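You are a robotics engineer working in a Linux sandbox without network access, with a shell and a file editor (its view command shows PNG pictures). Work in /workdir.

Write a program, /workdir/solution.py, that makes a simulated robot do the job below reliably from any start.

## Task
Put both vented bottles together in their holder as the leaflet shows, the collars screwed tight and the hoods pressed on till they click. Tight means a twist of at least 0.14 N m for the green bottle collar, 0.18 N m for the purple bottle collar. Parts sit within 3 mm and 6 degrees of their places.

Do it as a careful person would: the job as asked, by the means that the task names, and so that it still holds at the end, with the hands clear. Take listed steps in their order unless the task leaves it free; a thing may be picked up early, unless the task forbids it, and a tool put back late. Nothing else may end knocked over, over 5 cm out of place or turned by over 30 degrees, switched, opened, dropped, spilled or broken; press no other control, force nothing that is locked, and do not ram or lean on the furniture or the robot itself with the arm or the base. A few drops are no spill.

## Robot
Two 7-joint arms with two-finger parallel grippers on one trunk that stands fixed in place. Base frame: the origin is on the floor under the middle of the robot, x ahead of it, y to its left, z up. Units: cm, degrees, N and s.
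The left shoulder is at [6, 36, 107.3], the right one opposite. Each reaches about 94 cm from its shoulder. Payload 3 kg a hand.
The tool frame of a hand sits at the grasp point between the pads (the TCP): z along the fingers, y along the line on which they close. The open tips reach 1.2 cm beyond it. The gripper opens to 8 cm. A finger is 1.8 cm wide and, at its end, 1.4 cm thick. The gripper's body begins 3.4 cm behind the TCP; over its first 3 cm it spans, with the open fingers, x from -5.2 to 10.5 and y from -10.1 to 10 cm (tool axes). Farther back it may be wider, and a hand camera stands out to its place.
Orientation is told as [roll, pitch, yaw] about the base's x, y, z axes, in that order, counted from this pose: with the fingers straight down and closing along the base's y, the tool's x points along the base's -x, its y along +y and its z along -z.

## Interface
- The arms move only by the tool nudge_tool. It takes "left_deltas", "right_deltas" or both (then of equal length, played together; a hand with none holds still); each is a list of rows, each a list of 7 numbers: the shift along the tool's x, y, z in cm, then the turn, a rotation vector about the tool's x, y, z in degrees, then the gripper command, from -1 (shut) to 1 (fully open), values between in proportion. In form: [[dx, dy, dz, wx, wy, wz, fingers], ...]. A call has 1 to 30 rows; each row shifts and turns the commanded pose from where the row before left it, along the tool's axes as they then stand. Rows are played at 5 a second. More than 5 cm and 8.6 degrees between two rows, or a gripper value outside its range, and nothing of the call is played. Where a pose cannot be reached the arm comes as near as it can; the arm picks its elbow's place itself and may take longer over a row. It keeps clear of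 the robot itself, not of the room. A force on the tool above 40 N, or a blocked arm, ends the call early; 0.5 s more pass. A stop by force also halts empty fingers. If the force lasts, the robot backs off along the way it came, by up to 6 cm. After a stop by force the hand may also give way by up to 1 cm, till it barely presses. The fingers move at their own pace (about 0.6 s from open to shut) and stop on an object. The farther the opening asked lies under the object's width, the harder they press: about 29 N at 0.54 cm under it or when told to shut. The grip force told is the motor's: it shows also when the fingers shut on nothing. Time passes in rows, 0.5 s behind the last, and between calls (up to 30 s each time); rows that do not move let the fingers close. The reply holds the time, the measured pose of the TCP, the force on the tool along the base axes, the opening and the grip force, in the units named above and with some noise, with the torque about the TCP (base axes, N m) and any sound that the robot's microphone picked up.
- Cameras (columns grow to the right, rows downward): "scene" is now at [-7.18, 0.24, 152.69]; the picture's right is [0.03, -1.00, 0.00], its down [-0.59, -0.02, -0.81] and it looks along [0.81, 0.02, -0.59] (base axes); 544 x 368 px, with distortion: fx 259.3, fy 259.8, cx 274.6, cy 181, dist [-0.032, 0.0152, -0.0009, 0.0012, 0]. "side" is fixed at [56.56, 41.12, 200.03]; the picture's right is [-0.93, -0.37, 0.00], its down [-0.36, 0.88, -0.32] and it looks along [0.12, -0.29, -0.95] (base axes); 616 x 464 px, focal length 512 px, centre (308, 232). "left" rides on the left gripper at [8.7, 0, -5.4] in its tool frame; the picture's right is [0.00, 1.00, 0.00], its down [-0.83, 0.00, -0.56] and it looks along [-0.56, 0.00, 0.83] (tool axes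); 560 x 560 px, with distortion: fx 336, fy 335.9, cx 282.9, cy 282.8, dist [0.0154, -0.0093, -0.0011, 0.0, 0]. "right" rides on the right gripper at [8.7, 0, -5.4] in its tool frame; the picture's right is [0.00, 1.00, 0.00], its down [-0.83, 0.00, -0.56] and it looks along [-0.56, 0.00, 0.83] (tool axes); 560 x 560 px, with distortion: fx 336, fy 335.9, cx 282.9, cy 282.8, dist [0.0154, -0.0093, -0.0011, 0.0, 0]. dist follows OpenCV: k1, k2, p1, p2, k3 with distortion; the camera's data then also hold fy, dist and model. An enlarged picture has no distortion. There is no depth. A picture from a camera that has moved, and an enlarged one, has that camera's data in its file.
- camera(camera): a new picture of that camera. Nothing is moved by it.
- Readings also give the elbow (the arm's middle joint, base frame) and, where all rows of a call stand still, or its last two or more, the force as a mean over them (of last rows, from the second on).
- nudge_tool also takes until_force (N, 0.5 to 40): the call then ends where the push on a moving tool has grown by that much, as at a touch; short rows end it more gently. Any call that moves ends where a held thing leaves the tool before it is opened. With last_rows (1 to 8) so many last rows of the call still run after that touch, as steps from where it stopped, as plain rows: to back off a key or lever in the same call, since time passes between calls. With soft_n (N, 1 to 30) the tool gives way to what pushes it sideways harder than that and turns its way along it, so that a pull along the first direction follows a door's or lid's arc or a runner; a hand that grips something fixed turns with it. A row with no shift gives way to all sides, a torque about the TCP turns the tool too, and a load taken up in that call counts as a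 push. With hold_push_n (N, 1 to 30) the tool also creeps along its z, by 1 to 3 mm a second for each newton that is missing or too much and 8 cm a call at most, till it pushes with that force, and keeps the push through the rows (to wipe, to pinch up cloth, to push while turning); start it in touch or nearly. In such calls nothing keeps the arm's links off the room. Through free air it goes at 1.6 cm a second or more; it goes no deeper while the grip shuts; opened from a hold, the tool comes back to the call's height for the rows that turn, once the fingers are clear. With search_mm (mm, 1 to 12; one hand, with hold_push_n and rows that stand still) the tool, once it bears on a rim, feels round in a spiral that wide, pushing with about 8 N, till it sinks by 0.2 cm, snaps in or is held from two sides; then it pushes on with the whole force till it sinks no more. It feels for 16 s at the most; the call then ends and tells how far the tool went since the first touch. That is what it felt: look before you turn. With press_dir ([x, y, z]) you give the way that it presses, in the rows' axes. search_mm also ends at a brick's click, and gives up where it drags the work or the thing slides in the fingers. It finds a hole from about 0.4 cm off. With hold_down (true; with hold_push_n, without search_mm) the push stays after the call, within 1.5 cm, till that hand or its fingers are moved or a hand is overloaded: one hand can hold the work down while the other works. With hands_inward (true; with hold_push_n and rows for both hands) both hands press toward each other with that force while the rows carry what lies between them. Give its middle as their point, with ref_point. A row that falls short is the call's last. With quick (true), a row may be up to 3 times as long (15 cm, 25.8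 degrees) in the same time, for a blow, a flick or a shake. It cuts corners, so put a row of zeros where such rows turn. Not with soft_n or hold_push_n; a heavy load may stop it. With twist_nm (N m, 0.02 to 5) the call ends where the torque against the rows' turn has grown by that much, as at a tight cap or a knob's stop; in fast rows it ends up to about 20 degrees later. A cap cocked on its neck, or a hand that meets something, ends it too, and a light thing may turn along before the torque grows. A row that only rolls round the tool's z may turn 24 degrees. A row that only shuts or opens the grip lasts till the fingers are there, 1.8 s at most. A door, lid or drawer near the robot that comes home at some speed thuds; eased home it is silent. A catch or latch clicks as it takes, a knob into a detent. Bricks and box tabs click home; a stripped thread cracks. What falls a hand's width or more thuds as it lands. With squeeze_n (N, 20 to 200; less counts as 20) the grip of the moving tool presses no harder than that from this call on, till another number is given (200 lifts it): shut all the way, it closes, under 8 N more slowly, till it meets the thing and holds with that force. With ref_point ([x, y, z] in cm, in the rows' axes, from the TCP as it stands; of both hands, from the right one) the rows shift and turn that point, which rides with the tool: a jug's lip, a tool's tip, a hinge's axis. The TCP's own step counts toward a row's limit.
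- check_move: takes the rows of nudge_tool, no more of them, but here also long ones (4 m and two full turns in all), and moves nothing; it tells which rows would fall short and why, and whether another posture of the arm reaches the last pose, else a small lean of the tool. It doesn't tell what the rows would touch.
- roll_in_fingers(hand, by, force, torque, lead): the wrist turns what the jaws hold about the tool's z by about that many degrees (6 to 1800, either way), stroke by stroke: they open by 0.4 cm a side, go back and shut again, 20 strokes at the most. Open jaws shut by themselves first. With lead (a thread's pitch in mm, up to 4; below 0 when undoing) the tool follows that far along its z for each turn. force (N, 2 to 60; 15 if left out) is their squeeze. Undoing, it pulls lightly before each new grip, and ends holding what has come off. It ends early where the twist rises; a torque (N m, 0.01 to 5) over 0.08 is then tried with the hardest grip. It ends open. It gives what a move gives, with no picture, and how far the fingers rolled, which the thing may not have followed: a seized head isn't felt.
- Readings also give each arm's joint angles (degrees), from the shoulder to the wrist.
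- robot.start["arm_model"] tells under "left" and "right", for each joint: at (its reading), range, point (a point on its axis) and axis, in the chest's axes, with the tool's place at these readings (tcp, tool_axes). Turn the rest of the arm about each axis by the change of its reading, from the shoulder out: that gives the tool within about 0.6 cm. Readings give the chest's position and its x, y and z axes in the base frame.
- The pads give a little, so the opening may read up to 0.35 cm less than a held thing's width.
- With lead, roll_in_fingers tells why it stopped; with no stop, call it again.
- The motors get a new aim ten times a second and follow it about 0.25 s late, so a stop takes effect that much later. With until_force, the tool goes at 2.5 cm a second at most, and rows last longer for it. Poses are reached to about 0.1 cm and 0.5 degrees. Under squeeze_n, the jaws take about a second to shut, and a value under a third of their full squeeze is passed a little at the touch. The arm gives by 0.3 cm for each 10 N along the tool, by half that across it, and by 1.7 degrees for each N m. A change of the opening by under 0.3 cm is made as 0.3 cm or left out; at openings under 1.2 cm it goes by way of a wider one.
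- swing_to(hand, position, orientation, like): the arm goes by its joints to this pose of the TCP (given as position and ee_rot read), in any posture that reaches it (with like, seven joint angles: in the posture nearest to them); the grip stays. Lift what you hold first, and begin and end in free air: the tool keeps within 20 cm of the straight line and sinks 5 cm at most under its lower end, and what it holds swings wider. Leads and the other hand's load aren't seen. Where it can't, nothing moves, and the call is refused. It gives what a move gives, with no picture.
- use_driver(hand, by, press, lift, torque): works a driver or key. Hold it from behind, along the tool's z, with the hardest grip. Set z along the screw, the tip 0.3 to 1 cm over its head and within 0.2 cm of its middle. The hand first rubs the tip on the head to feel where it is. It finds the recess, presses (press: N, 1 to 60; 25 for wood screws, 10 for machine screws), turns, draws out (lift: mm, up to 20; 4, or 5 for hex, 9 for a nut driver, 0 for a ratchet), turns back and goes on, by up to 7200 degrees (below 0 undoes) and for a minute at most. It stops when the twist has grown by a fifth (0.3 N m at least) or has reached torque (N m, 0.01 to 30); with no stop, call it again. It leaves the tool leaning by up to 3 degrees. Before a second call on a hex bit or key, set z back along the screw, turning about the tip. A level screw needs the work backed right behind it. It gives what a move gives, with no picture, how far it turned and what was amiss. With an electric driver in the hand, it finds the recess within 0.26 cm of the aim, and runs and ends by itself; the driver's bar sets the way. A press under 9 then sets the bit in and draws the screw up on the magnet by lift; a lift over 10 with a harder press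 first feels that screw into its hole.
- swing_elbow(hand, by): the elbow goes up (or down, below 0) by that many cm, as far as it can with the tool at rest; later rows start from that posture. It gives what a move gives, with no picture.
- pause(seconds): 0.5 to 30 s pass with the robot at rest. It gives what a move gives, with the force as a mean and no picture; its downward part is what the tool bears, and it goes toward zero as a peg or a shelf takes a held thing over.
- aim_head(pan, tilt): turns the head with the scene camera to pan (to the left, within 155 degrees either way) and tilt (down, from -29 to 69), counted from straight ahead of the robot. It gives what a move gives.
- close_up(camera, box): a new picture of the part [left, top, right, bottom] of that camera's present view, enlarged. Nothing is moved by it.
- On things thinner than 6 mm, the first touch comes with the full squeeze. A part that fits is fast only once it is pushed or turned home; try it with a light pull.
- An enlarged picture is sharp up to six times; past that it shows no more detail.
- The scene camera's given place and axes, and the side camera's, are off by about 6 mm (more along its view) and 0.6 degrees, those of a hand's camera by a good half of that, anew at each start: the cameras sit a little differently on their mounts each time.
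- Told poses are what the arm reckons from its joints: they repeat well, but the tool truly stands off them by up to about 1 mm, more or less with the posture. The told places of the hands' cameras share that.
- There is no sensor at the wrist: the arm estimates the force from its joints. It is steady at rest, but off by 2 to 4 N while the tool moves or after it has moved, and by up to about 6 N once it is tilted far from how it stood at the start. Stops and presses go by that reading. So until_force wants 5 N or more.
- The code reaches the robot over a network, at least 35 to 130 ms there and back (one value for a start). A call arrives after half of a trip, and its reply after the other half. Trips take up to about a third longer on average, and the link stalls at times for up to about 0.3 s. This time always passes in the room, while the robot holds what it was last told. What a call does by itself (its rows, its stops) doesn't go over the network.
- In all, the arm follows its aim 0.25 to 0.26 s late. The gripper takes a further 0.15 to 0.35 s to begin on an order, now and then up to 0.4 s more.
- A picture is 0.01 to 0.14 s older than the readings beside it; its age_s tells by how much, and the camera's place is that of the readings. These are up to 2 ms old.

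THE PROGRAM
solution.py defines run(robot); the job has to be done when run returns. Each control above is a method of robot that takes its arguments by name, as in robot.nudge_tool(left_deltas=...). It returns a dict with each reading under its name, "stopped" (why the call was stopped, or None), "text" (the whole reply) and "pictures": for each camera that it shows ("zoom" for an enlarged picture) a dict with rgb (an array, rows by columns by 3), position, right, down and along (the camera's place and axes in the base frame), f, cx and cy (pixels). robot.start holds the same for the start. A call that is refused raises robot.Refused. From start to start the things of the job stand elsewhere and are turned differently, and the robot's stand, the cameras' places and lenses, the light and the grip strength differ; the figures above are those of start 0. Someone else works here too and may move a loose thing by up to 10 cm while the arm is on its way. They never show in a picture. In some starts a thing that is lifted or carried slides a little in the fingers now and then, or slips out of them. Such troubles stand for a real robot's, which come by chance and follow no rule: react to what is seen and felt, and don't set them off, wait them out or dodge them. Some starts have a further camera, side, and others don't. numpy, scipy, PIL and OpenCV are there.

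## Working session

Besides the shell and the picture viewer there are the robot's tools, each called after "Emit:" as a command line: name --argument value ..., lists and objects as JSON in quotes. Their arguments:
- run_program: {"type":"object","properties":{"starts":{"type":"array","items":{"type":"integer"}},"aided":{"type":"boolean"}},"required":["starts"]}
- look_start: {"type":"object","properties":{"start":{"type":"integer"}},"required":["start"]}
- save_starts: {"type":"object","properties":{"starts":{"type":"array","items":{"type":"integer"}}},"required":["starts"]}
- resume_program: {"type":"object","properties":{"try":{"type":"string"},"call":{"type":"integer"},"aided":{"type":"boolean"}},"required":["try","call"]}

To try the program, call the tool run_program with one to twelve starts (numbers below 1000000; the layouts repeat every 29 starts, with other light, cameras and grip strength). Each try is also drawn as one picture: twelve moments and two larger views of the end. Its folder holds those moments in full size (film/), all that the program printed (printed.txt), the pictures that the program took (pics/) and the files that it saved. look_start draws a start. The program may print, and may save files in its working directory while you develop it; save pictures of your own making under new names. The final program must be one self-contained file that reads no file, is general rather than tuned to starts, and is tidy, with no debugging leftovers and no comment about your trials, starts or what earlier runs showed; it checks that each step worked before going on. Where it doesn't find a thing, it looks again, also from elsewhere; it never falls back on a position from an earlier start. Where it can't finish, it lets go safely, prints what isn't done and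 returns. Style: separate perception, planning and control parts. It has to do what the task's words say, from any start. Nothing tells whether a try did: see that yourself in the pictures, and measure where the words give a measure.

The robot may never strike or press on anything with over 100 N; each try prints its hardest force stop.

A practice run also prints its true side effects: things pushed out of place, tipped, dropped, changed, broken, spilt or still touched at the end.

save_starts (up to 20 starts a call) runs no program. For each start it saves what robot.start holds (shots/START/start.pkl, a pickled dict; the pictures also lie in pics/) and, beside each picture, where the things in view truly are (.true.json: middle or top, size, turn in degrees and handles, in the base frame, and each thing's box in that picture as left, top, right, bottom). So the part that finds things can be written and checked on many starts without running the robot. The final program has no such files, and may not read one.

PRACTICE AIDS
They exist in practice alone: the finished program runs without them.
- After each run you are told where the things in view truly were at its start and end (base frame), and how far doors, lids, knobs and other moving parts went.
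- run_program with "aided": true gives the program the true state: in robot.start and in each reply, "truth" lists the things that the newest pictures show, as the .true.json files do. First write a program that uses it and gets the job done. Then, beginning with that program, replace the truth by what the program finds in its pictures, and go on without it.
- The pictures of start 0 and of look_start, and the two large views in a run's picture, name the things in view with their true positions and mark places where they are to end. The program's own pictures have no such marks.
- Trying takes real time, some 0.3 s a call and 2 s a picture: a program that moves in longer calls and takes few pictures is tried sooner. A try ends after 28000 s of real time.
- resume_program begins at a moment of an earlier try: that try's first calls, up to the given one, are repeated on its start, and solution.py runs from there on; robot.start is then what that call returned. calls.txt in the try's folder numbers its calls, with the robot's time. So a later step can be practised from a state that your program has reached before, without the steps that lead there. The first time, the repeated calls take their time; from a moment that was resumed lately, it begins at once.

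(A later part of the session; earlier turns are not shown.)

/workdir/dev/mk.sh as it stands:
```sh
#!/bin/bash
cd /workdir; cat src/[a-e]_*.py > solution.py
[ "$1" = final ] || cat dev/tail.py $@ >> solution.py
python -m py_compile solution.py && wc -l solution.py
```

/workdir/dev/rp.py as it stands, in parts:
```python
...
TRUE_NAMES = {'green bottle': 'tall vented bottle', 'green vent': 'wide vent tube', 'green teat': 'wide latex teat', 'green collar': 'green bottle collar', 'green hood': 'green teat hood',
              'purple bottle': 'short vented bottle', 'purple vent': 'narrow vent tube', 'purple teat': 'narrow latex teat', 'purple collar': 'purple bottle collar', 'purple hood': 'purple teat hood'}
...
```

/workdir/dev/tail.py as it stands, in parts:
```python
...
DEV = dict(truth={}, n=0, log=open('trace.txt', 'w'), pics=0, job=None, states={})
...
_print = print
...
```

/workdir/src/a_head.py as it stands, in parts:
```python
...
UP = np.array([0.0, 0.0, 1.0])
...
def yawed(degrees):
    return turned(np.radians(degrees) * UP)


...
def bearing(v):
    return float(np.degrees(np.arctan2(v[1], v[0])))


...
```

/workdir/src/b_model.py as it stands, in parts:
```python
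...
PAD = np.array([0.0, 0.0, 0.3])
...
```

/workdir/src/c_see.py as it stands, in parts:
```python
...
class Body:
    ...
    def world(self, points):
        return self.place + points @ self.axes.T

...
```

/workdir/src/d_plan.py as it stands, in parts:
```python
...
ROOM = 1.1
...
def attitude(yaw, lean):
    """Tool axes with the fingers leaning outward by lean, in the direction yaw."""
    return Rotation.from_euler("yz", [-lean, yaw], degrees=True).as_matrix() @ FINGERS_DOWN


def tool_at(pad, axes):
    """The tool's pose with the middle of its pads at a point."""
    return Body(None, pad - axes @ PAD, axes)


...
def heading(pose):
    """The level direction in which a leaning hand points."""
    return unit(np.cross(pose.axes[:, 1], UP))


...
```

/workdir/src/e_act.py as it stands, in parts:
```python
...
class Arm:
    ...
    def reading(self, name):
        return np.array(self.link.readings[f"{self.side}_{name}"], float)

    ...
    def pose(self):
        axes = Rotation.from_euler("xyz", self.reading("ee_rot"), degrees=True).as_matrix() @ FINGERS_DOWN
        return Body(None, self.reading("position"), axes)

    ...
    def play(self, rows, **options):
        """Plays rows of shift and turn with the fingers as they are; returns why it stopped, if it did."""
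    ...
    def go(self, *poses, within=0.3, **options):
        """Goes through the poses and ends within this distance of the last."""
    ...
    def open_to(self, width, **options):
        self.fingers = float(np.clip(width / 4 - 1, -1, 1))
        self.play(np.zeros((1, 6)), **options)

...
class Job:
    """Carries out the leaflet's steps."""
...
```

View /workdir/runs/039_start5/film.png

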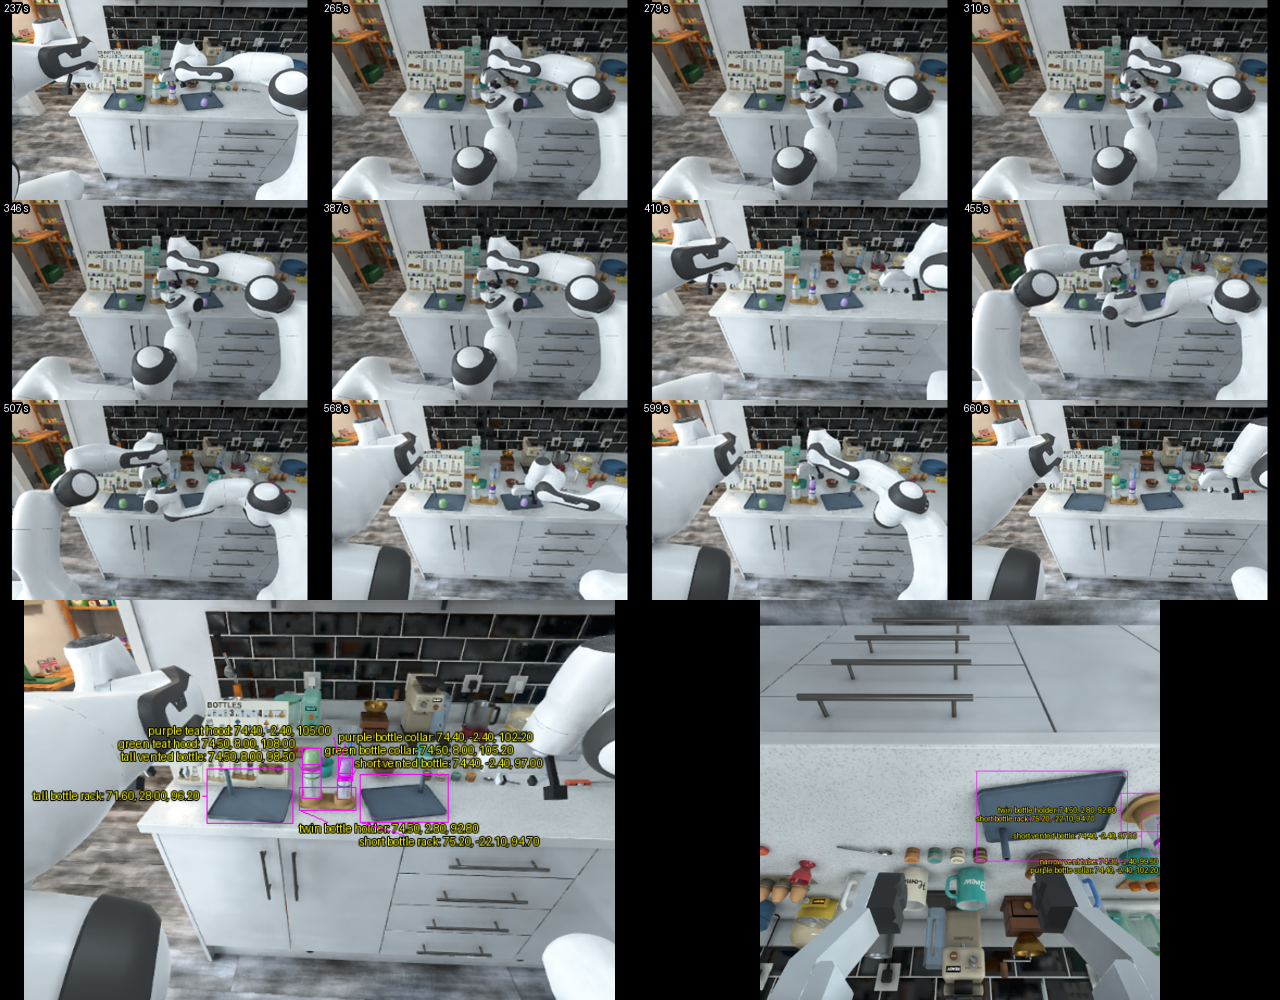

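```bash
cd /workdir && for r in 022_start5 022_start0 022_start4; do echo $r; grep "see_seated.*collar" runs/$r/trace.txt | sed 's/.*see_seated \([a-z]*\) collar.*yaw \(-*[0-9]*\) bottle \(-*[0-9]*\) z \([0-9.]*\).*/\1 \2 \3 \4/' | awk '{r=($2-$3+720)%360; if ($1!=c) {t=0; p=r; printf "\n%s: ", $1}; d=(p-r+720)%360; if (d>300) d-=360; t+=d; p=r; c=$1; printf "%d(r%d b%d z%s) ", t, r, $3, $4}'; echo; done; sed -n 108,135p runs/039_start5/trace.txt | cut -c1-230
```

```text
022_start5

purple: 0(r317 b-61 z101.6) 0(r317 b-61 z101.6) 67(r250 b-63 z101.5) 135(r182 b-63 z101.5) 203(r114 b-64 z101.4) 271(r46 b-63 z101.4) 339(r338 b-59 z101.3) 406(r271 b-60 z101.3) 474(r203 b-61 z101.2) 542(r135 b-62 z101.1) 591(r86 b-78 z101.1) 593(r84 b-137 z101.1) 602(r75 b-146 z101.1) 
green: 0(r184 b-72 z104.6) 0(r184 b-72 z104.6) 86(r98 b-76 z104.6) 175(r9 b-77 z104.5) 262(r282 b-79 z104.4) 351(r193 b-80 z104.3) 438(r106 b-82 z104.3) 525(r19 b-84 z104.2) 601(r303 b-96 z104.1) 633(r271 b-153 z104.1) 641(r263 b-163 z104.1) 
022_start0

purple: 0(r344 b-69 z101.6) 0(r344 b-69 z101.6) 37(r307 b-72 z101.6) 73(r271 b-76 z101.5) 112(r232 b-77 z101.5) 150(r194 b-79 z101.5) 188(r156 b-80 z101.4) 227(r117 b-81 z101.4) 264(r80 b-83 z101.4) 302(r42 b-85 z101.3) 339(r5 b-87 z101.3) 378(r326 b-86 z101.3) 416(r288 b-87 z101.2) 456(r248 b-87 z101.2) 495(r209 b-86 z101.2) 533(r171 b-86 z101.1) 570(r134 b-87 z101.1) 594(r110 b-102 z101.1) 593(r111 b-139 z101.1) 593(r111 b-178 z101.1) 601(r103 b173 z101.1) 
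green: 0(r191 b-82 z104.6) 0(r191 b-82 z104.6) 88(r103 b-84 z104.6) 175(r16 b-87 z104.5) 261(r290 b-91 z104.4) 349(r202 b-93 z104.3) 438(r113 b-92 z104.3) 527(r24 b-93 z104.2) 615(r296 b-94 z104.1) 638(r273 b-159 z104.1) 638(r273 b-159 z104.1) 
022_start4

purple: 0(r260 b-72 z101.6) 0(r260 b-72 z101.6) 36(r224 b-76 z101.6) 69(r191 b-83 z101.5) 107(r153 b-85 z101.5) 145(r115 b-87 z101.5) 183(r77 b-89 z101.4) 220(r40 b-92 z101.4) 258(r2 b-92 z101.4) 296(r324 b-94 z101.3) 332(r288 b-97 z101.3) 370(r250 b-98 z101.3) 409(r211 b-99 z101.3) 444(r176 b-103 z101.2) 483(r137 b-103 z101.2) 521(r99 b-105 z101.2) 558(r62 b-107 z101.1) 585(r35 b-119 z101.1) 587(r33 b-156 z101.1) 591(r29 b168 z101.1) 592(r28 b165 z101.1) 
green: 0(r177 b-74 z104.6) 0(r177 b-74 z104.6) 86(r91 b-78 z104.6) 174(r3 b-81 z104.5) 261(r276 b-84 z104.4) 348(r189 b-86 z104.3) 437(r100 b-86 z104.3) 526(r11 b-83 z104.2) 612(r285 b-85 z104.1) 654(r243 b-132 z104.1) 655(r242 b-132 z104.1) 
#    stroke 30.0 of 30.0 [-0.17  0.05] [ 0.3 -2.7  1.7] False
84 r 1  [74.25, -2.5, 105.49] [ 0. -5. 20.] F [-1.7, -1.7, -0.8] Tz -0.1 w 5.53 0.0 
85 r 4  [74.32, -2.49, 105.51] [ 0. -5. 50.] F [-0.1, -1.1, -1.3] Tz -0.07 w 5.53 0.0 
86 r 1 {'squeeze_n': 22} [74.31, -2.48, 105.5] [ 0. -5. 50.] F [-0.1, -0.8, -1.5] Tz -0.07 w 4.32 20.7 
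87 r 9 {'twist_nm': 0.28} [74.29, -2.41, 105.47] [ 0. -5. 20.] F [-1.3, 0.4, -0.6] Tz 0.02 w 4.32 21.4 
#    stroke 30.0 of 30.0 [ 0.09 -0.07] [ 1.6 -1.8  1.3] False
88 r 1  [74.32, -2.46, 105.49] [ 0. -5. 20.] F [0.2, -0.8, -0.3] Tz 0.0 w 5.51 0.0 
89 r 4  [74.29, -2.48, 105.52] [ 0. -5. 50.] F [0.2, -1.7, -1.5] Tz 0.05 w 5.51 0.0 
90 r 1 {'squeeze_n': 22} [74.29, -2.48, 105.52] [ 0. -5. 50.] F [0.0, -1.7, -1.5] Tz 0.06 w 4.28 17.9 
91 r 9 {'twist_nm': 0.28} [74.24, -2.45, 105.51] [ 0. -5. 20.] F [-2.0, 0.1, -1.3] Tz -0.1 w 4.28 18.2 
#    stroke 30.0 of 30.0 [-0.16  0.03] [ 0.1 -2.7  2.6] False
92 r 1  [74.25, -2.46, 105.5] [ 0. -5. 20.] F [-2.2, -1.9, -1.5] Tz -0.05 w 5.49 0.1 
93 r 4  [74.37, -2.47, 105.45] [ 0. -5. 50.] F [-0.2, -0.4, -1.2] Tz 0.04 w 5.49 0.0 
94 r 1 {'squeeze_n': 22} [74.35, -2.45, 105.41] [ 0. -5. 50.] F [-0.4, -0.6, -1.8] Tz 0.01 w 4.33 20.7 
95 r 9 {'twist_nm': 0.28} [74.32, -2.44, 105.41] [ 0. -5. 35.] F [2.3, -0.2, -1.9] Tz -0.12 w 4.28 17.0 STOP stopped in row 5 (right hand): the torque grew by the amount asked; the commanded pose is 
#    stroke 30.0 of 30.0 [-0.13  0.08] [-0.4 -1.5  3. ] True
96 r 3  [74.33, -2.45, 105.41] [ 0. -5. 34.] F [1.5, -1.7, -1.7] Tz 0.21 w 4.28 16.7 
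#    stroke 1.5 of 15.2 [ 0.2  -0.19] [-0.4  0.   2.8] False
97 r 3  [74.34, -2.45, 105.4] [ 0. -5. 33.] F [1.8, -1.8, -1.6] Tz 0.44 w 4.28 17.2 
#    stroke 1.5 of 14.6 [ 0.43 -0.43] [-1.4 -0.3  2.6] False
98 l 1  [73.53, -2.81, 100.62] [ -1. -74.  25.] F [-0.8, -0.8, 2.6] Tz 0.0 w 6.86 0.0 
99 l 27  [47.87, 37.94, 117.97] [  0. -15.   0.] F [-0.4, -0.6, 0.2] Tz 0.08 w 6.86 0.0 
#    TRUTH 100 short vented bottle [74.4, -2.3, 99.2] -> [74.4, -2.4, 97.1] tilt 0 yaw -59->-59
#    TRUTH 100 narrow vent tube [74.4, -2.4, 101.6] -> [74.4, -2.4, 99.5] tilt 0 yaw -139->-139
#    TRUTH 100 narrow latex teat [74.4, -2.3, 106.6] -> [74.4, -2.4, 104.5] tilt 0 yaw -134->-134
#    TRUTH 100 purple bottle collar [74.4, -2.3, 104.3] -> [74.4, -2.4, 102.2] tilt 0 yaw 67->67
100 r 8 {'until_force': 6} [74.29, -2.44, 103.29] [ 0. -5. 32.] F [0.4, -1.7, 1.5] Tz -0.06 w 4.28 17.2 STOP stopped in row 8 (right hand): the force on the tool changed by as much as was asked; the 
101 r 1  [74.29, -2.44, 103.29] [ 0. -5. 32.] F [0.1, -1.4, 1.1] Tz -0.05 w 5.49 0.1 
```

```bash
cd /workdir && for r in 031 032 033 034 035; do echo == $r; cut -c1-150 runs/${r}_start5/printed.txt | head -32; done
```

```text
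== 031

undo: 93 68 z-1.3 F-2 -0.24 0.13 | 96 71 z-1.3 F-1 -0.25 0.12 | 99 74 z-1.3 F-2 -0.15 0.08 | 
on: 96 71 z-1.3 F-2 -0.02 -0.06 | 93 68 z-1.3 F-3 -0.03 -0.03 | 90 65 z-1.3 F-1 -0.09 -0.06 | 88 63 z-1.3 F-1 0.14 -0.22 | 85 63 z-1.3 F0 0.17 -0.28 |
== 032

touch: 21 64 z-1.3 F-0 -0.11 0.05 | 20 63 z-1.3 F-0 -0.05 0.04 | 19 63 z-1.3 F-1 0.24 -0.31 | 
undo: 93 66 z-1.3 F-2 -0.10 0.06 | 96 69 z-1.3 F-1 -0.07 0.00 | 98 72 z-1.3 F-1 -0.05 0.00 | 102 75 z-1.3 F-0 -0.11 0.08 | 105 78 z-1.3 F-0 -0.16 0.03
on: 102 75 z-1.2 F1 0.01 -0.15 | 99 72 z-1.3 F1 -0.01 -0.18 | 96 69 z-1.3 F0 0.10 0.01 | 93 66 z-1.3 F-0 0.01 -0.03 | 90 63 z-1.3 F0 -0.03 0.01 | 88 6
undo: 92 63 z-1.2 F0 -0.71 0.60 | 
== 033

undo: 37 80 z-1.3 F-1 -0.14 0.08 | 52 95 z-1.3 F-0 -0.04 0.10 | 67 110 z-1.3 F-1 -0.13 0.23 | 82 125 z-1.2 F-2 -0.08 0.20 | 
fast then: 22 66 z-1.3 F-2 -0.04 -0.05 | 21 65 z-1.3 F-3 0.02 -0.14 | 20 63 z-1.3 F-2 0.00 -0.08 | 19 63 z-1.3 F-2 0.39 -0.46 | 
undo: 21 65 z-1.3 F-2 -0.12 0.22 | 24 68 z-1.3 F-0 -0.08 0.15 | 27 71 z-1.3 F-1 -0.09 0.12 | 
undo: 42 86 z-1.2 F1 -0.02 0.13 | 57 101 z-1.2 F-0 -0.06 0.10 | 72 116 z-1.2 F-1 0.02 0.14 | 87 131 z-1.2 F0 -0.09 0.11 | 
pushed then: 55 99 z-1.2 F8 -0.03 0.13 | 53 97 z-1.2 F7 -0.06 0.12 | 51 95 z-1.2 F10 -0.06 0.18 | 49 93 z-1.2 F10 0.13 0.01 | 47 92 z-1.2 F11 0.08 -0.
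undo: 35 83 z-1.2 F6 -0.47 0.35 | 38 85 z-1.2 F7 -0.42 0.44 | 42 88 z-1.3 F6 -0.15 0.23 | 44 91 z-1.2 F5 -0.18 0.22 | 47 94 z-1.2 F6 -0.24 0.18 | 
== 034
   TRUTH 5 short vented bottle [74.4, -2.5, 97.1] -> [57.9, -4.1, 115.7] tilt 1 yaw -138->-137
   TRUTH 5 narrow vent tube [74.4, -2.6, 99.5] -> [57.9, -4.1, 118.2] tilt 1 yaw 168->168
   TRUTH 5 narrow latex teat [74.5, -2.6, 104.5] -> [58.0, -4.1, 123.2] tilt 1 yaw 173->174
   TRUTH 5 purple bottle collar [74.5, -2.5, 102.3] -> [58.0, -4.1, 120.9] tilt 1 yaw -54->-53
[ 57.9  -4.1 115.7] 84 t311
hold 4.46 30.6

undo pushed: 71 84 t311 F6 -0.23 0.08 | 71 85 t312 F5 -0.28 0.34 | 72 86 t312 F5 -0.26 0.18 | 74 87 t312 F7 -0.11 0.02 | 75 89 t312 F6 -0.10 -0.13 | 7
undo pushed: 85 98 t313 F6 -0.12 -0.05 | 88 102 t313 F6 -0.13 -0.08 | 91 104 t313 F5 -0.10 -0.02 | 94 107 t314 F6 -0.14 -0.01 | 97 110 t314 F5 -0.16 -

undo pulled: 103 116 t314 F-3 -0.21 0.13 | 106 120 t314 F-5 -0.13 0.00 | 109 122 t314 F-5 -0.10 0.07 | 112 126 t314 F-5 -0.10 0.03 | 115 129 t314 F-4 
== 035
0 92 [ 74.51  -2.33 102.98] [-2.8 -0.9 11.5] [-0.02 -0.08] r83 b-143 t0 h[74.5, 2.8] -92
1 84 [ 74.53  -2.2  102.93] [-1.6  0.5 11.9] [-0.01  0.03] r81 b-148 t0 h[74.5, 2.8] -92
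2 76 [ 74.52  -2.09 102.89] [-2.8 -1.3 11.1] [ 0.02 -0.08] r80 b-153 t1 h[74.6, 2.8] -92
3 68 [ 74.53  -1.96 102.91] [-1.7 -4.4  9.6] [0.13 0.04] r78 b-159 t2 h[74.6, 2.8] -92
4 60 [ 74.53  -1.74 102.94] [ 0.3 -4.2 13.1] [0.13 0.19] r77 b-165 t3 h[74.5, 2.9] -92
5 52 [ 74.55  -1.58 102.95] [-2.3 -4.3 16.4] [0.21 0.32] r77 b-172 t4 h[74.4, 2.9] -93
6 44 [ 74.57  -1.44 102.95] [-2.4 -3.8 11.6] [0.02 0.  ] r75 b-178 t5 h[74.3, 3.0] -93
7 36 [ 74.47  -1.24 102.98] [-0.1 -4.6 10.9] [0.1  0.27] r74 b175 t6 h[74.2, 3.1] -95
8 29 [ 74.41  -1.03 102.98] [-0.9 -4.9 14.6] [0.27 0.26] r74 b168 t7 h[74.0, 3.4] -96
```

```bash
cd /workdir && cat > dev/x13.py <<'EOF'

def _run(robot):
    r = robot.pause(seconds=0.5)
    grey = dict(rgb=np.full((40, 40, 3), 100) + np.arange(40)[:, None, None])
    robot.start = dict(r, pictures=dict(left=grey, right=grey), arm_model=dict(left=dict(point=[[6, 36, 0]]), right=dict(point=[[6, -36, 0]])))
    job = Job(robot); L, R = job.arms; R.fingers = L.fingers = -1
    robot.camera(camera='right')
    def st():
        T = DEV['truth']; c, b, t = T['purple bottle collar'], T['short vented bottle'], T['narrow latex teat']
        return 'h%.0f r%d te%d z%.1f/%.1f/%.1f F%.0f %.2f %.2f' % (bearing(heading(R.pose)), (c['yaw']-b['yaw']) % 360, (t['yaw']-b['yaw']) % 360, c['foot_top_z'][0]-b['foot_top_z'][1], c['centre'][2]-b['centre'][2], t['foot_top_z'][0]-b['foot_top_z'][1], R.reading('wrist_force')[2], R.reading('ft_torque')[2], L.reading('ft_torque')[2])
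    def turn(a, n=1):
        down = -UP @ R.pose.axes
        R.play([[0, 0, 0, *(down*a/n)]]*n + [np.zeros(6)]*2, ref_point=PAD.tolist()); return st()
    _print(st())
    _print('on:', ' | '.join(turn(1.5) for _ in range(5)))
    _print('undo:', ' | '.join(turn(-2.5) for _ in range(10)))
    _print('on:', ' | '.join(turn(3) for _ in range(10)))
EOF
dev/mk.sh dev/x13.py; sed -n 258,264p runs/039_start5/calls.txt
```

```text
1728 solution.py
258 388.6 s nudge_tool
259 390.0 s nudge_tool
260 391.8 s nudge_tool
261 393.0 s nudge_tool
262 394.1 s nudge_tool
263 395.3 s nudge_tool
264 401.4 s nudge_tool
```

Emit:
resume_program --try "039_start5" --call 262 --aided true

```text
start 5: the program ran to its end; ended at 426 s after 27 calls; force stops 0; side effects: feed short is still touched; feed short collar is still touched; picture: runs/040_start5/film.png
truly, at the start (base frame, cm): twin bottle holder middle [74.4, 2.9, 92.8], turned -92.0 degrees; tall vented bottle middle [75.6, 28.3, 98.1], turned -93.0 degrees; wide vent tube middle [76.5, 36.3, 98.1], turned 177.0 degrees; wide latex teat middle [67.7, 20.7, 93.4], turned 177.0 degrees; short vented bottle middle [79.2, -21.9, 96.6], turned -79.0 degrees; narrow vent tube middle [81.2, -29.6, 96.6], turned -169.0 degrees; narrow latex teat middle [70.4, -15.4, 93.4], turned -169.0 degrees; green bottle collar middle [75.2, 19.8, 92.5], turned 177.0 degrees; green teat hood middle [67.6, 28.7, 93.6], turned 177.0 degrees; purple bottle collar middle [77.6, -13.5, 92.5], turned -169.0 degrees; purple teat hood middle [71.4, -23.4, 93.6], turned -169.0 degrees; tall bottle rack middle [71.6, 28.0, 96.2], turned -93.0 degrees; short bottle rack middle [75.2, -22.1, 94.7], turned -79.0 degrees; bottle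 leaflet middle [91.5, 38.5, 104.3], turned -90.0 degrees
truly, at the end (base frame, cm): twin bottle holder middle [74.4, 2.8, 92.8], turned -92.0 degrees; tall vented bottle middle [74.5, 7.9, 98.5], turned -72.0 degrees; wide vent tube middle [74.6, 7.9, 101.0], turned 158.0 degrees; wide latex teat middle [74.6, 7.9, 107.5], turned 144.0 degrees; short vented bottle middle [74.3, -2.5, 99.2], turned -61.0 degrees; narrow vent tube middle [74.3, -2.4, 101.6], turned -141.0 degrees; narrow latex teat middle [74.5, -2.4, 106.6], turned -136.0 degrees; green bottle collar middle [75.2, 19.8, 92.5], turned 177.0 degrees; green teat hood middle [67.6, 28.7, 93.6], turned 177.0 degrees; purple bottle collar middle [74.4, -2.5, 104.3], turned 29.0 degrees; purple teat hood middle [71.4, -23.4, 93.6], turned -169.0 degrees; short bottle rack middle [75.2, -22.1, 94.7], turned -79.0 degrees; puree pot middle [93.0, 5.0, 93.5], turned -90.0 degrees; coffee bean dish middle [94.0, -18.0, 93.3], turned -90.0 degrees; tall bottle rack middle [71.6, 28.0, 96.2], turned -93.0 degrees; water jug middle [105.0, -5.0, 97.0], turned 0.0 degrees
h17 r102 te285 z-1.3/5.2/0.0 F-1 0.08 -0.01
on: h16 r101 te284 z-1.3/5.2/0.0 F-0 0.08 -0.04 | h14 r100 te284 z-1.3/5.2/0.0 F-1 0.01 -0.10 | h12 r98 te284 z-1.3/5.2/0.0 F-1 0.01 -0.09 | h11 r97 te284 z-1.3/5.2/0.0 F-1 0.00 0.00 | h9 r95 te284 z-1.3/5.1/0.0 F-0 0.01 0.05
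undo: h12 r98 te284 z-1.3/5.1/0.0 F0 -0.12 0.09 | h14 r100 te284 z-1.3/5.1/0.0 F0 -0.05 0.04 | h17 r103 te284 z-1.3/5.1/0.0 F-0 -0.12 0.12 | h19 r105 te285 z-1.3/5.1/0.0 F1 -0.16 0.09 | h22 r108 te285 z-1.3/5.1/0.0 F0 -0.09 -0.02 | h25 r110 te285 z-1.3/5.2/0.0 F-2 -0.08 -0.04 | h27 r112 te285 z-1.3/5.2/0.0 F-2 -0.15 -0.03 | h30 r115 te285 z-1.3/5.2/0.1 F-0 -0.09 0.00 | h32 r117 te285 z-1.3/5.2/0.1 F-1 -0.15 0.00 | h34 r120 te285 z-1.3/5.2/0.1 F-1 -0.15 -0.03
on: h31 r117 te285 z-1.3/5.2/0.1 F-0 -0.10 -0.13 | h28 r114 te285 z-1.3/5.2/0.1 F-0 -0.11 -0.11 | h26 r111 te285 z-1.3/5.2/0.1 F1 -0.06 -0.14 | h23 r108 te285 z-1.3/5.2/0.1 F-1 0.10 -0.15 | h20 r104 te285 z-1.3/5.2/0.1 F-1 0.08 -0.12 | h17 r101 te285 z-1.3/5.2/0.0 F-1 0.03 -0.10 | h14 r99 te285 z-1.3/5.1/0.0 F-0 0.00 -0.10 | h11 r96 te285 z-1.3/5.1/0.0 F0 0.03 -0.07 | h8 r93 te285 z-1.3/5.1/0.0 F-1 0.02 -0.05 | h5 r90 te285 z-1.3/5.1/0.0 F-1 0.11 0.07
calls 27 pics 0 real 84 cpu 1
```

```bash
cd /workdir && cat > dev/x13.py <<'EOF'

def _run(robot):
    r = robot.pause(seconds=0.5)
    grey = dict(rgb=np.full((40, 40, 3), 100) + np.arange(40)[:, None, None])
    robot.start = dict(r, pictures=dict(left=grey, right=grey), arm_model=dict(left=dict(point=[[6, 36, 0]]), right=dict(point=[[6, -36, 0]])))
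    job = Job(robot); L, R = job.arms; R.fingers = L.fingers = -1
    robot.camera(camera='right')
    pad = R.pose.world(PAD)
    def rel():
        T = DEV['truth']; return (T['purple bottle collar']['yaw'] - T['short vented bottle']['yaw']) % 360
    def st():
        T = DEV['truth']; c, b, t = T['purple bottle collar'], T['short vented bottle'], T['narrow latex teat']
        return 'r%d te%d z%.1f/%.1f F%.0f %.2f %.2f' % (rel(), (t['yaw']-b['yaw']) % 360, c['foot_top_z'][0]-b['foot_top_z'][1], t['foot_top_z'][0]-b['foot_top_z'][1], R.reading('wrist_force')[2], R.reading('ft_torque')[2], L.reading('ft_torque')[2])
    def turn(a, n=1, **k):
        down = -UP @ R.pose.axes
        s = R.play([[0, 0, 0, *(down*a/n)]]*n + [np.zeros(6)]*2, ref_point=PAD.tolist(), **k); return st() + (' STOP' if s else '')
    def regrip(yaw):
        R.open_to(5.5); R.go(tool_at(pad, attitude(yaw, 5)), within=0.15); R.open_to(0, squeeze_n=22)
    def undo(to):
        out = []
        for _ in range(6):
            if rel() >= to - 3: break
            regrip(10); a = min(40, to - rel()); out.append(turn(-4, 2)); out.append(turn(-(a-4), 7))
        _print('undo:', ' | '.join(out))
    def on(name, rate, **k):
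        out = []
        for _ in range(8):
            regrip(50); s = turn(30, int(30/rate), **k); out.append(s)
            if 'STOP' in s: out += [turn(1.5), turn(1.5)]
            if R.reading('ft_torque')[2] - L.reading('ft_torque')[2] > 0.55: break
        _print(name, ' | '.join(out))
    on('first', 5, twist_nm=0.28)
    for name, rate, k in (('fast', 5, dict(twist_nm=0.28)), ('trips', 5, dict(twist_nm=0.08)), ('plain', 5, {})):
        undo(140); on(name, rate, **k)
EOF
dev/mk.sh dev/x13.py
```

```text
1745 solution.py
```

Emit:
resume_program --try "039_start5" --call 262 --aided true

```text
start 5: the program ran to its end; ended at 729 s after 237 calls; force stops 0; side effects: feed short is still touched; feed short collar is still touched; picture: runs/041_start5/film.png
truly, at the start (base frame, cm): twin bottle holder middle [74.4, 2.9, 92.8], turned -92.0 degrees; tall vented bottle middle [75.6, 28.3, 98.1], turned -93.0 degrees; wide vent tube middle [76.5, 36.3, 98.1], turned 177.0 degrees; wide latex teat middle [67.7, 20.7, 93.4], turned 177.0 degrees; short vented bottle middle [79.2, -21.9, 96.6], turned -79.0 degrees; narrow vent tube middle [81.2, -29.6, 96.6], turned -169.0 degrees; narrow latex teat middle [70.4, -15.4, 93.4], turned -169.0 degrees; green bottle collar middle [75.2, 19.8, 92.5], turned 177.0 degrees; green teat hood middle [67.6, 28.7, 93.6], turned 177.0 degrees; purple bottle collar middle [77.6, -13.5, 92.5], turned -169.0 degrees; purple teat hood middle [71.4, -23.4, 93.6], turned -169.0 degrees; tall bottle rack middle [71.6, 28.0, 96.2], turned -93.0 degrees; short bottle rack middle [75.2, -22.1, 94.7], turned -79.0 degrees; bottle leaflet middle [91.5, 38.5, 104.3], turned -90.0 degrees
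truly, at the end (base frame, cm): twin bottle holder middle [74.3, 2.4, 92.8], turned -92.0 degrees; tall vented bottle middle [74.5, 7.5, 98.5], turned -72.0 degrees; wide vent tube middle [74.5, 7.5, 101.0], turned 157.0 degrees; wide latex teat middle [74.6, 7.5, 107.5], turned 143.0 degrees; short vented bottle middle [74.2, -2.7, 98.9], turned -66.0 degrees; narrow vent tube middle [74.2, -2.6, 101.4], turned -146.0 degrees; narrow latex teat middle [74.3, -2.4, 106.4], turned -141.0 degrees; green bottle collar middle [75.2, 19.8, 92.5], turned 177.0 degrees; green teat hood middle [67.6, 28.7, 93.6], turned 177.0 degrees; purple bottle collar middle [74.2, -2.5, 104.1], turned 2.0 degrees; purple teat hood middle [71.4, -23.4, 93.6], turned -169.0 degrees; short bottle rack middle [75.2, -22.1, 94.7], turned -79.0 degrees; puree pot middle [93.0, 5.0, 93.5], turned -90.0 degrees; coffee bean dish middle [94.0, -18.0, 93.3], turned -90.0 degrees; tall bottle rack middle [71.6, 28.0, 96.2], turned -93.0 degrees; water jug middle [105.0, -5.0, 97.0], turned 0.0 degrees

fast r66 te284 z-1.4/0.0 F-1 -0.19 0.36 STOP | r67 te284 z-1.4/0.0 F-1 0.22 -0.12 | r66 te284 z-1.4/0.0 F-1 0.30 -0.21 | r67 te284 z-1.4/0.0 F-2 -0.29 0.37 STOP | r66 te284 z-1.4/0.0 F-2 0.18 -0.07 | r67 te284 z-1.4/0.0 F-2 0.22 -0.16 | r66 te284 z-1.3/0.1 F-0 -0.32 0.27 STOP | r66 te284 z-1.3/0.0 F-1 -0.02 -0.15 | r66 te284 z-1.3/0.0 F-1 0.17 -0.30 | r66 te284 z-1.3/0.1 F-0 -0.29 0.21 STOP | r66 te284 z-1.3/0.0 F-0 0.09 -0.12 | r66 te284 z-1.3/0.0 F-1 0.22 -0.28 | r66 te284 z-1.3/0.1 F-1 -0.17 0.33 STOP | r67 te284 z-1.2/0.1 F-2 0.25 -0.01 | r66 te284 z-1.2/0.1 F-2 0.33 -0.13 | r67 te284 z-1.2/0.1 F-0 -0.25 0.33 STOP | r66 te284 z-1.2/0.1 F-1 0.24 -0.09 | r67 te284 z-1.2/0.1 F-0 0.32 -0.22 | r66 te284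 z-1.3/0.1 F0 -0.33 0.34 STOP | r66 te284 z-1.3/0.1 F0 0.04 0.02 | r66 te284 z-1.3/0.1 F0 0.24 -0.18 | r66 te284 z-1.3/0.1 F-3 -0.19 0.36 STOP | r66 te284 z-1.3/0.1 F-2 0.23 -0.01 | r66 te284 z-1.3/0.1 F-3 0.36 -0.09
undo: r67 te284 z-1.3/0.1 F-1 -0.39 0.58 | r66 te284 z-1.3/0.1 F-1 -0.25 0.18 | r66 te284 z-1.3/0.1 F-1 -0.42 0.45 | r67 te284 z-1.3/0.1 F-2 -0.12 0.14 | r66 te284 z-1.3/0.1 F-2 -0.41 0.47 | r67 te284 z-1.3/0.1 F-2 -0.10 0.24 | r67 te284 z-1.4/0.0 F-0 -0.48 0.47 | r67 te285 z-1.4/0.0 F-1 -0.14 0.07 | r67 te284 z-1.3/0.1 F-1 -0.55 0.40 | r67 te285 z-1.4/0.0 F0 -0.30 0.18 | r68 te285 z-1.4/0.0 F-2 -0.35 0.46 | r67 te285 z-1.4/0.0 F-0 -0.36 0.42
trips r67 te285 z-1.3/0.1 F-2 -0.18 0.37 STOP | r68 te285 z-1.4/0.0 F0 0.18 -0.04 | r67 te285 z-1.4/0.0 F-1 0.28 -0.17 | r67 te285 z-1.4/0.0 F-1 -0.30 0.50 STOP | r67 te285 z-1.4/0.0 F-2 0.14 0.06 | r67 te285 z-1.4/0.0 F-3 0.31 -0.12 | r67 te284 z-1.4/0.0 F-1 -0.28 0.34 STOP | r67 te285 z-1.4/0.0 F-1 0.20 -0.20 | r67 te284 z-1.4/0.0 F-1 0.28 -0.39
undo: r67 te285 z-1.4/0.0 F-1 -0.39 0.42 | r67 te285 z-1.4/0.0 F-1 -0.23 0.42 | r68 te285 z-1.4/0.0 F-1 -0.29 0.50 | r67 te285 z-1.4/0.0 F0 -0.23 0.34 | r68 te285 z-1.4/0.0 F-2 -0.31 0.53 | r68 te285 z-1.4/0.0 F0 -0.36 0.40 | r68 te285 z-1.4/0.0 F0 -0.40 0.56 | r68 te285 z-1.4/0.0 F-1 -0.21 0.23 | r68 te285 z-1.4/0.0 F-2 -0.34 0.45 | r68 te285 z-1.4/0.0 F-0 -0.26 0.28 | r68 te285 z-1.4/0.0 F-1 -0.41 0.40 | r68 te285 z-1.4/0.0 F-2 -0.15 0.31
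plain r67 te284 z-1.4/0.0 F-1 0.23 0.00 | r67 te285 z-1.4/0.0 F1 0.16 -0.06 | r68 te285 z-1.4/0.0 F-1 0.14 -0.06 | r68 te285 z-1.4/0.0 F-1 0.11 -0.02 | r67 te285 z-1.4/0.0 F0 0.09 -0.08 | r68 te286 z-1.4/0.0 F-2 0.14 -0.17 | r68 te285 z-1.4/0.0 F-1 0.14 -0.15 | r68 te285 z-1.4/0.0 F-2 0.15 -0.27
calls 237 pics 0 real 745 cpu 1
```

```bash
cd /workdir && head -c 900 runs/041_start5/printed.txt; cat > dev/x14.py <<'EOF'

_stroke, _wind = Job.stroke, Job.wind_down
def stroke(self, plan, kit, angle):
    h = bearing(heading(plan.turner.pose)); r = _stroke(self, plan, kit, angle); DEV['total'] += h - bearing(heading(plan.turner.pose)); return r
def wind_down(self, plan, collar):
    DEV['total'] = 0; kit = collar.kit; R, L = plan.turner, plan.steady
    def rel():
        T = DEV['truth']; return (T[TRUE_NAMES[collar.name]]['yaw'] - T[TRUE_NAMES[kit.bottle.name]]['yaw']) % 360
    r0 = rel(); pad = R.pose.world(PAD); _wind(self, plan, collar)
    true = (r0 - rel()) % 360 + 360
    _print('LOCK', kit.colour, 'hand %.0f true %d' % (DEV['total'], true))
    if true < dict(purple=590, green=628)[kit.colour]:
        def turn(a):
            R.play([[0, 0, 0, *(-UP @ R.pose.axes * a)]] + [np.zeros(6)]*2, ref_point=PAD.tolist())
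            return '%d %.2f' % ((r0 - rel()) % 360 + 360, (R.reading('ft_torque')[2] - L.reading('ft_torque')[2])/2)
        R.open_to(collar.width + ROOM); R.go(tool_at(pad, yawed(-max(plan.angle - 15, 0)/2) @ plan.axes), within=0.15); R.open_to(0, squeeze_n=60)
        _print('  more:', ' | '.join(turn(1.5) for _ in range(6)))
        _print('  undo:', ' | '.join(turn(-1.5) for _ in range(8)))
        _print('  more:', ' | '.join(turn(1.5) for _ in range(10)))
Job.stroke, Job.wind_down = stroke, wind_down
EOF
dev/mk.sh dev/x14.py
```

```text
first r73 te284 z-1.3/0.1 F-0 -0.05 0.07 | r63 te283 z-1.4/0.0 F-2 -0.19 0.14 STOP | r63 te284 z-1.4/0.0 F-2 -0.02 -0.09 | r63 te283 z-1.4/0.0 F-2 0.20 -0.28 | r65 te284 z-1.2/0.1 F-3 -0.31 0.16 STOP | r66 te284 z-1.2/0.1 F-3 0.08 -0.20 | r66 te284 z-1.2/0.1 F-2 0.15 -0.22 | r65 te283 z-1.2/0.2 F-1 -0.29 0.33 STOP | r65 te283 z-1.2/0.2 F-1 0.20 -0.07 | r65 te283 z-1.2/0.2 F-1 0.28 -0.11 | r65 te283 z-1.2/0.1 F-0 -0.30 0.36 STOP | r65 te284 z-1.2/0.1 F-1 0.10 0.03 | r65 te283 z-1.2/0.1 F-1 0.23 -0.06 | r65 te284 z-1.2/0.1 F-1 -0.28 0.39 STOP | r66 te284 z-1.2/0.1 F-1 0.12 0.03 | r65 te284 z-1.2/0.1 F-1 0.25 -0.11 | r66 te284 z-1.2/0.1 F-2 -0.33 0.45 STOP | r65 te283 z-1.1/0.2 F-1 0.16 -0.03 | r66 te284 z-1.1/0.2 F-1 0.30 -0.11 | r65 te283 z-1.2/0.2 F-1 -0.15 0.29 STOP | r65 te283 z-1.2/0.2 F-0 0.30 -0.26 | r65 te283 z-1.2/0.2 F-1 0.29 -0.30
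undo: r65 te283 z-1.2/0.2 F-1 -0.48 0.41 | r65 t1731 solution.py
```

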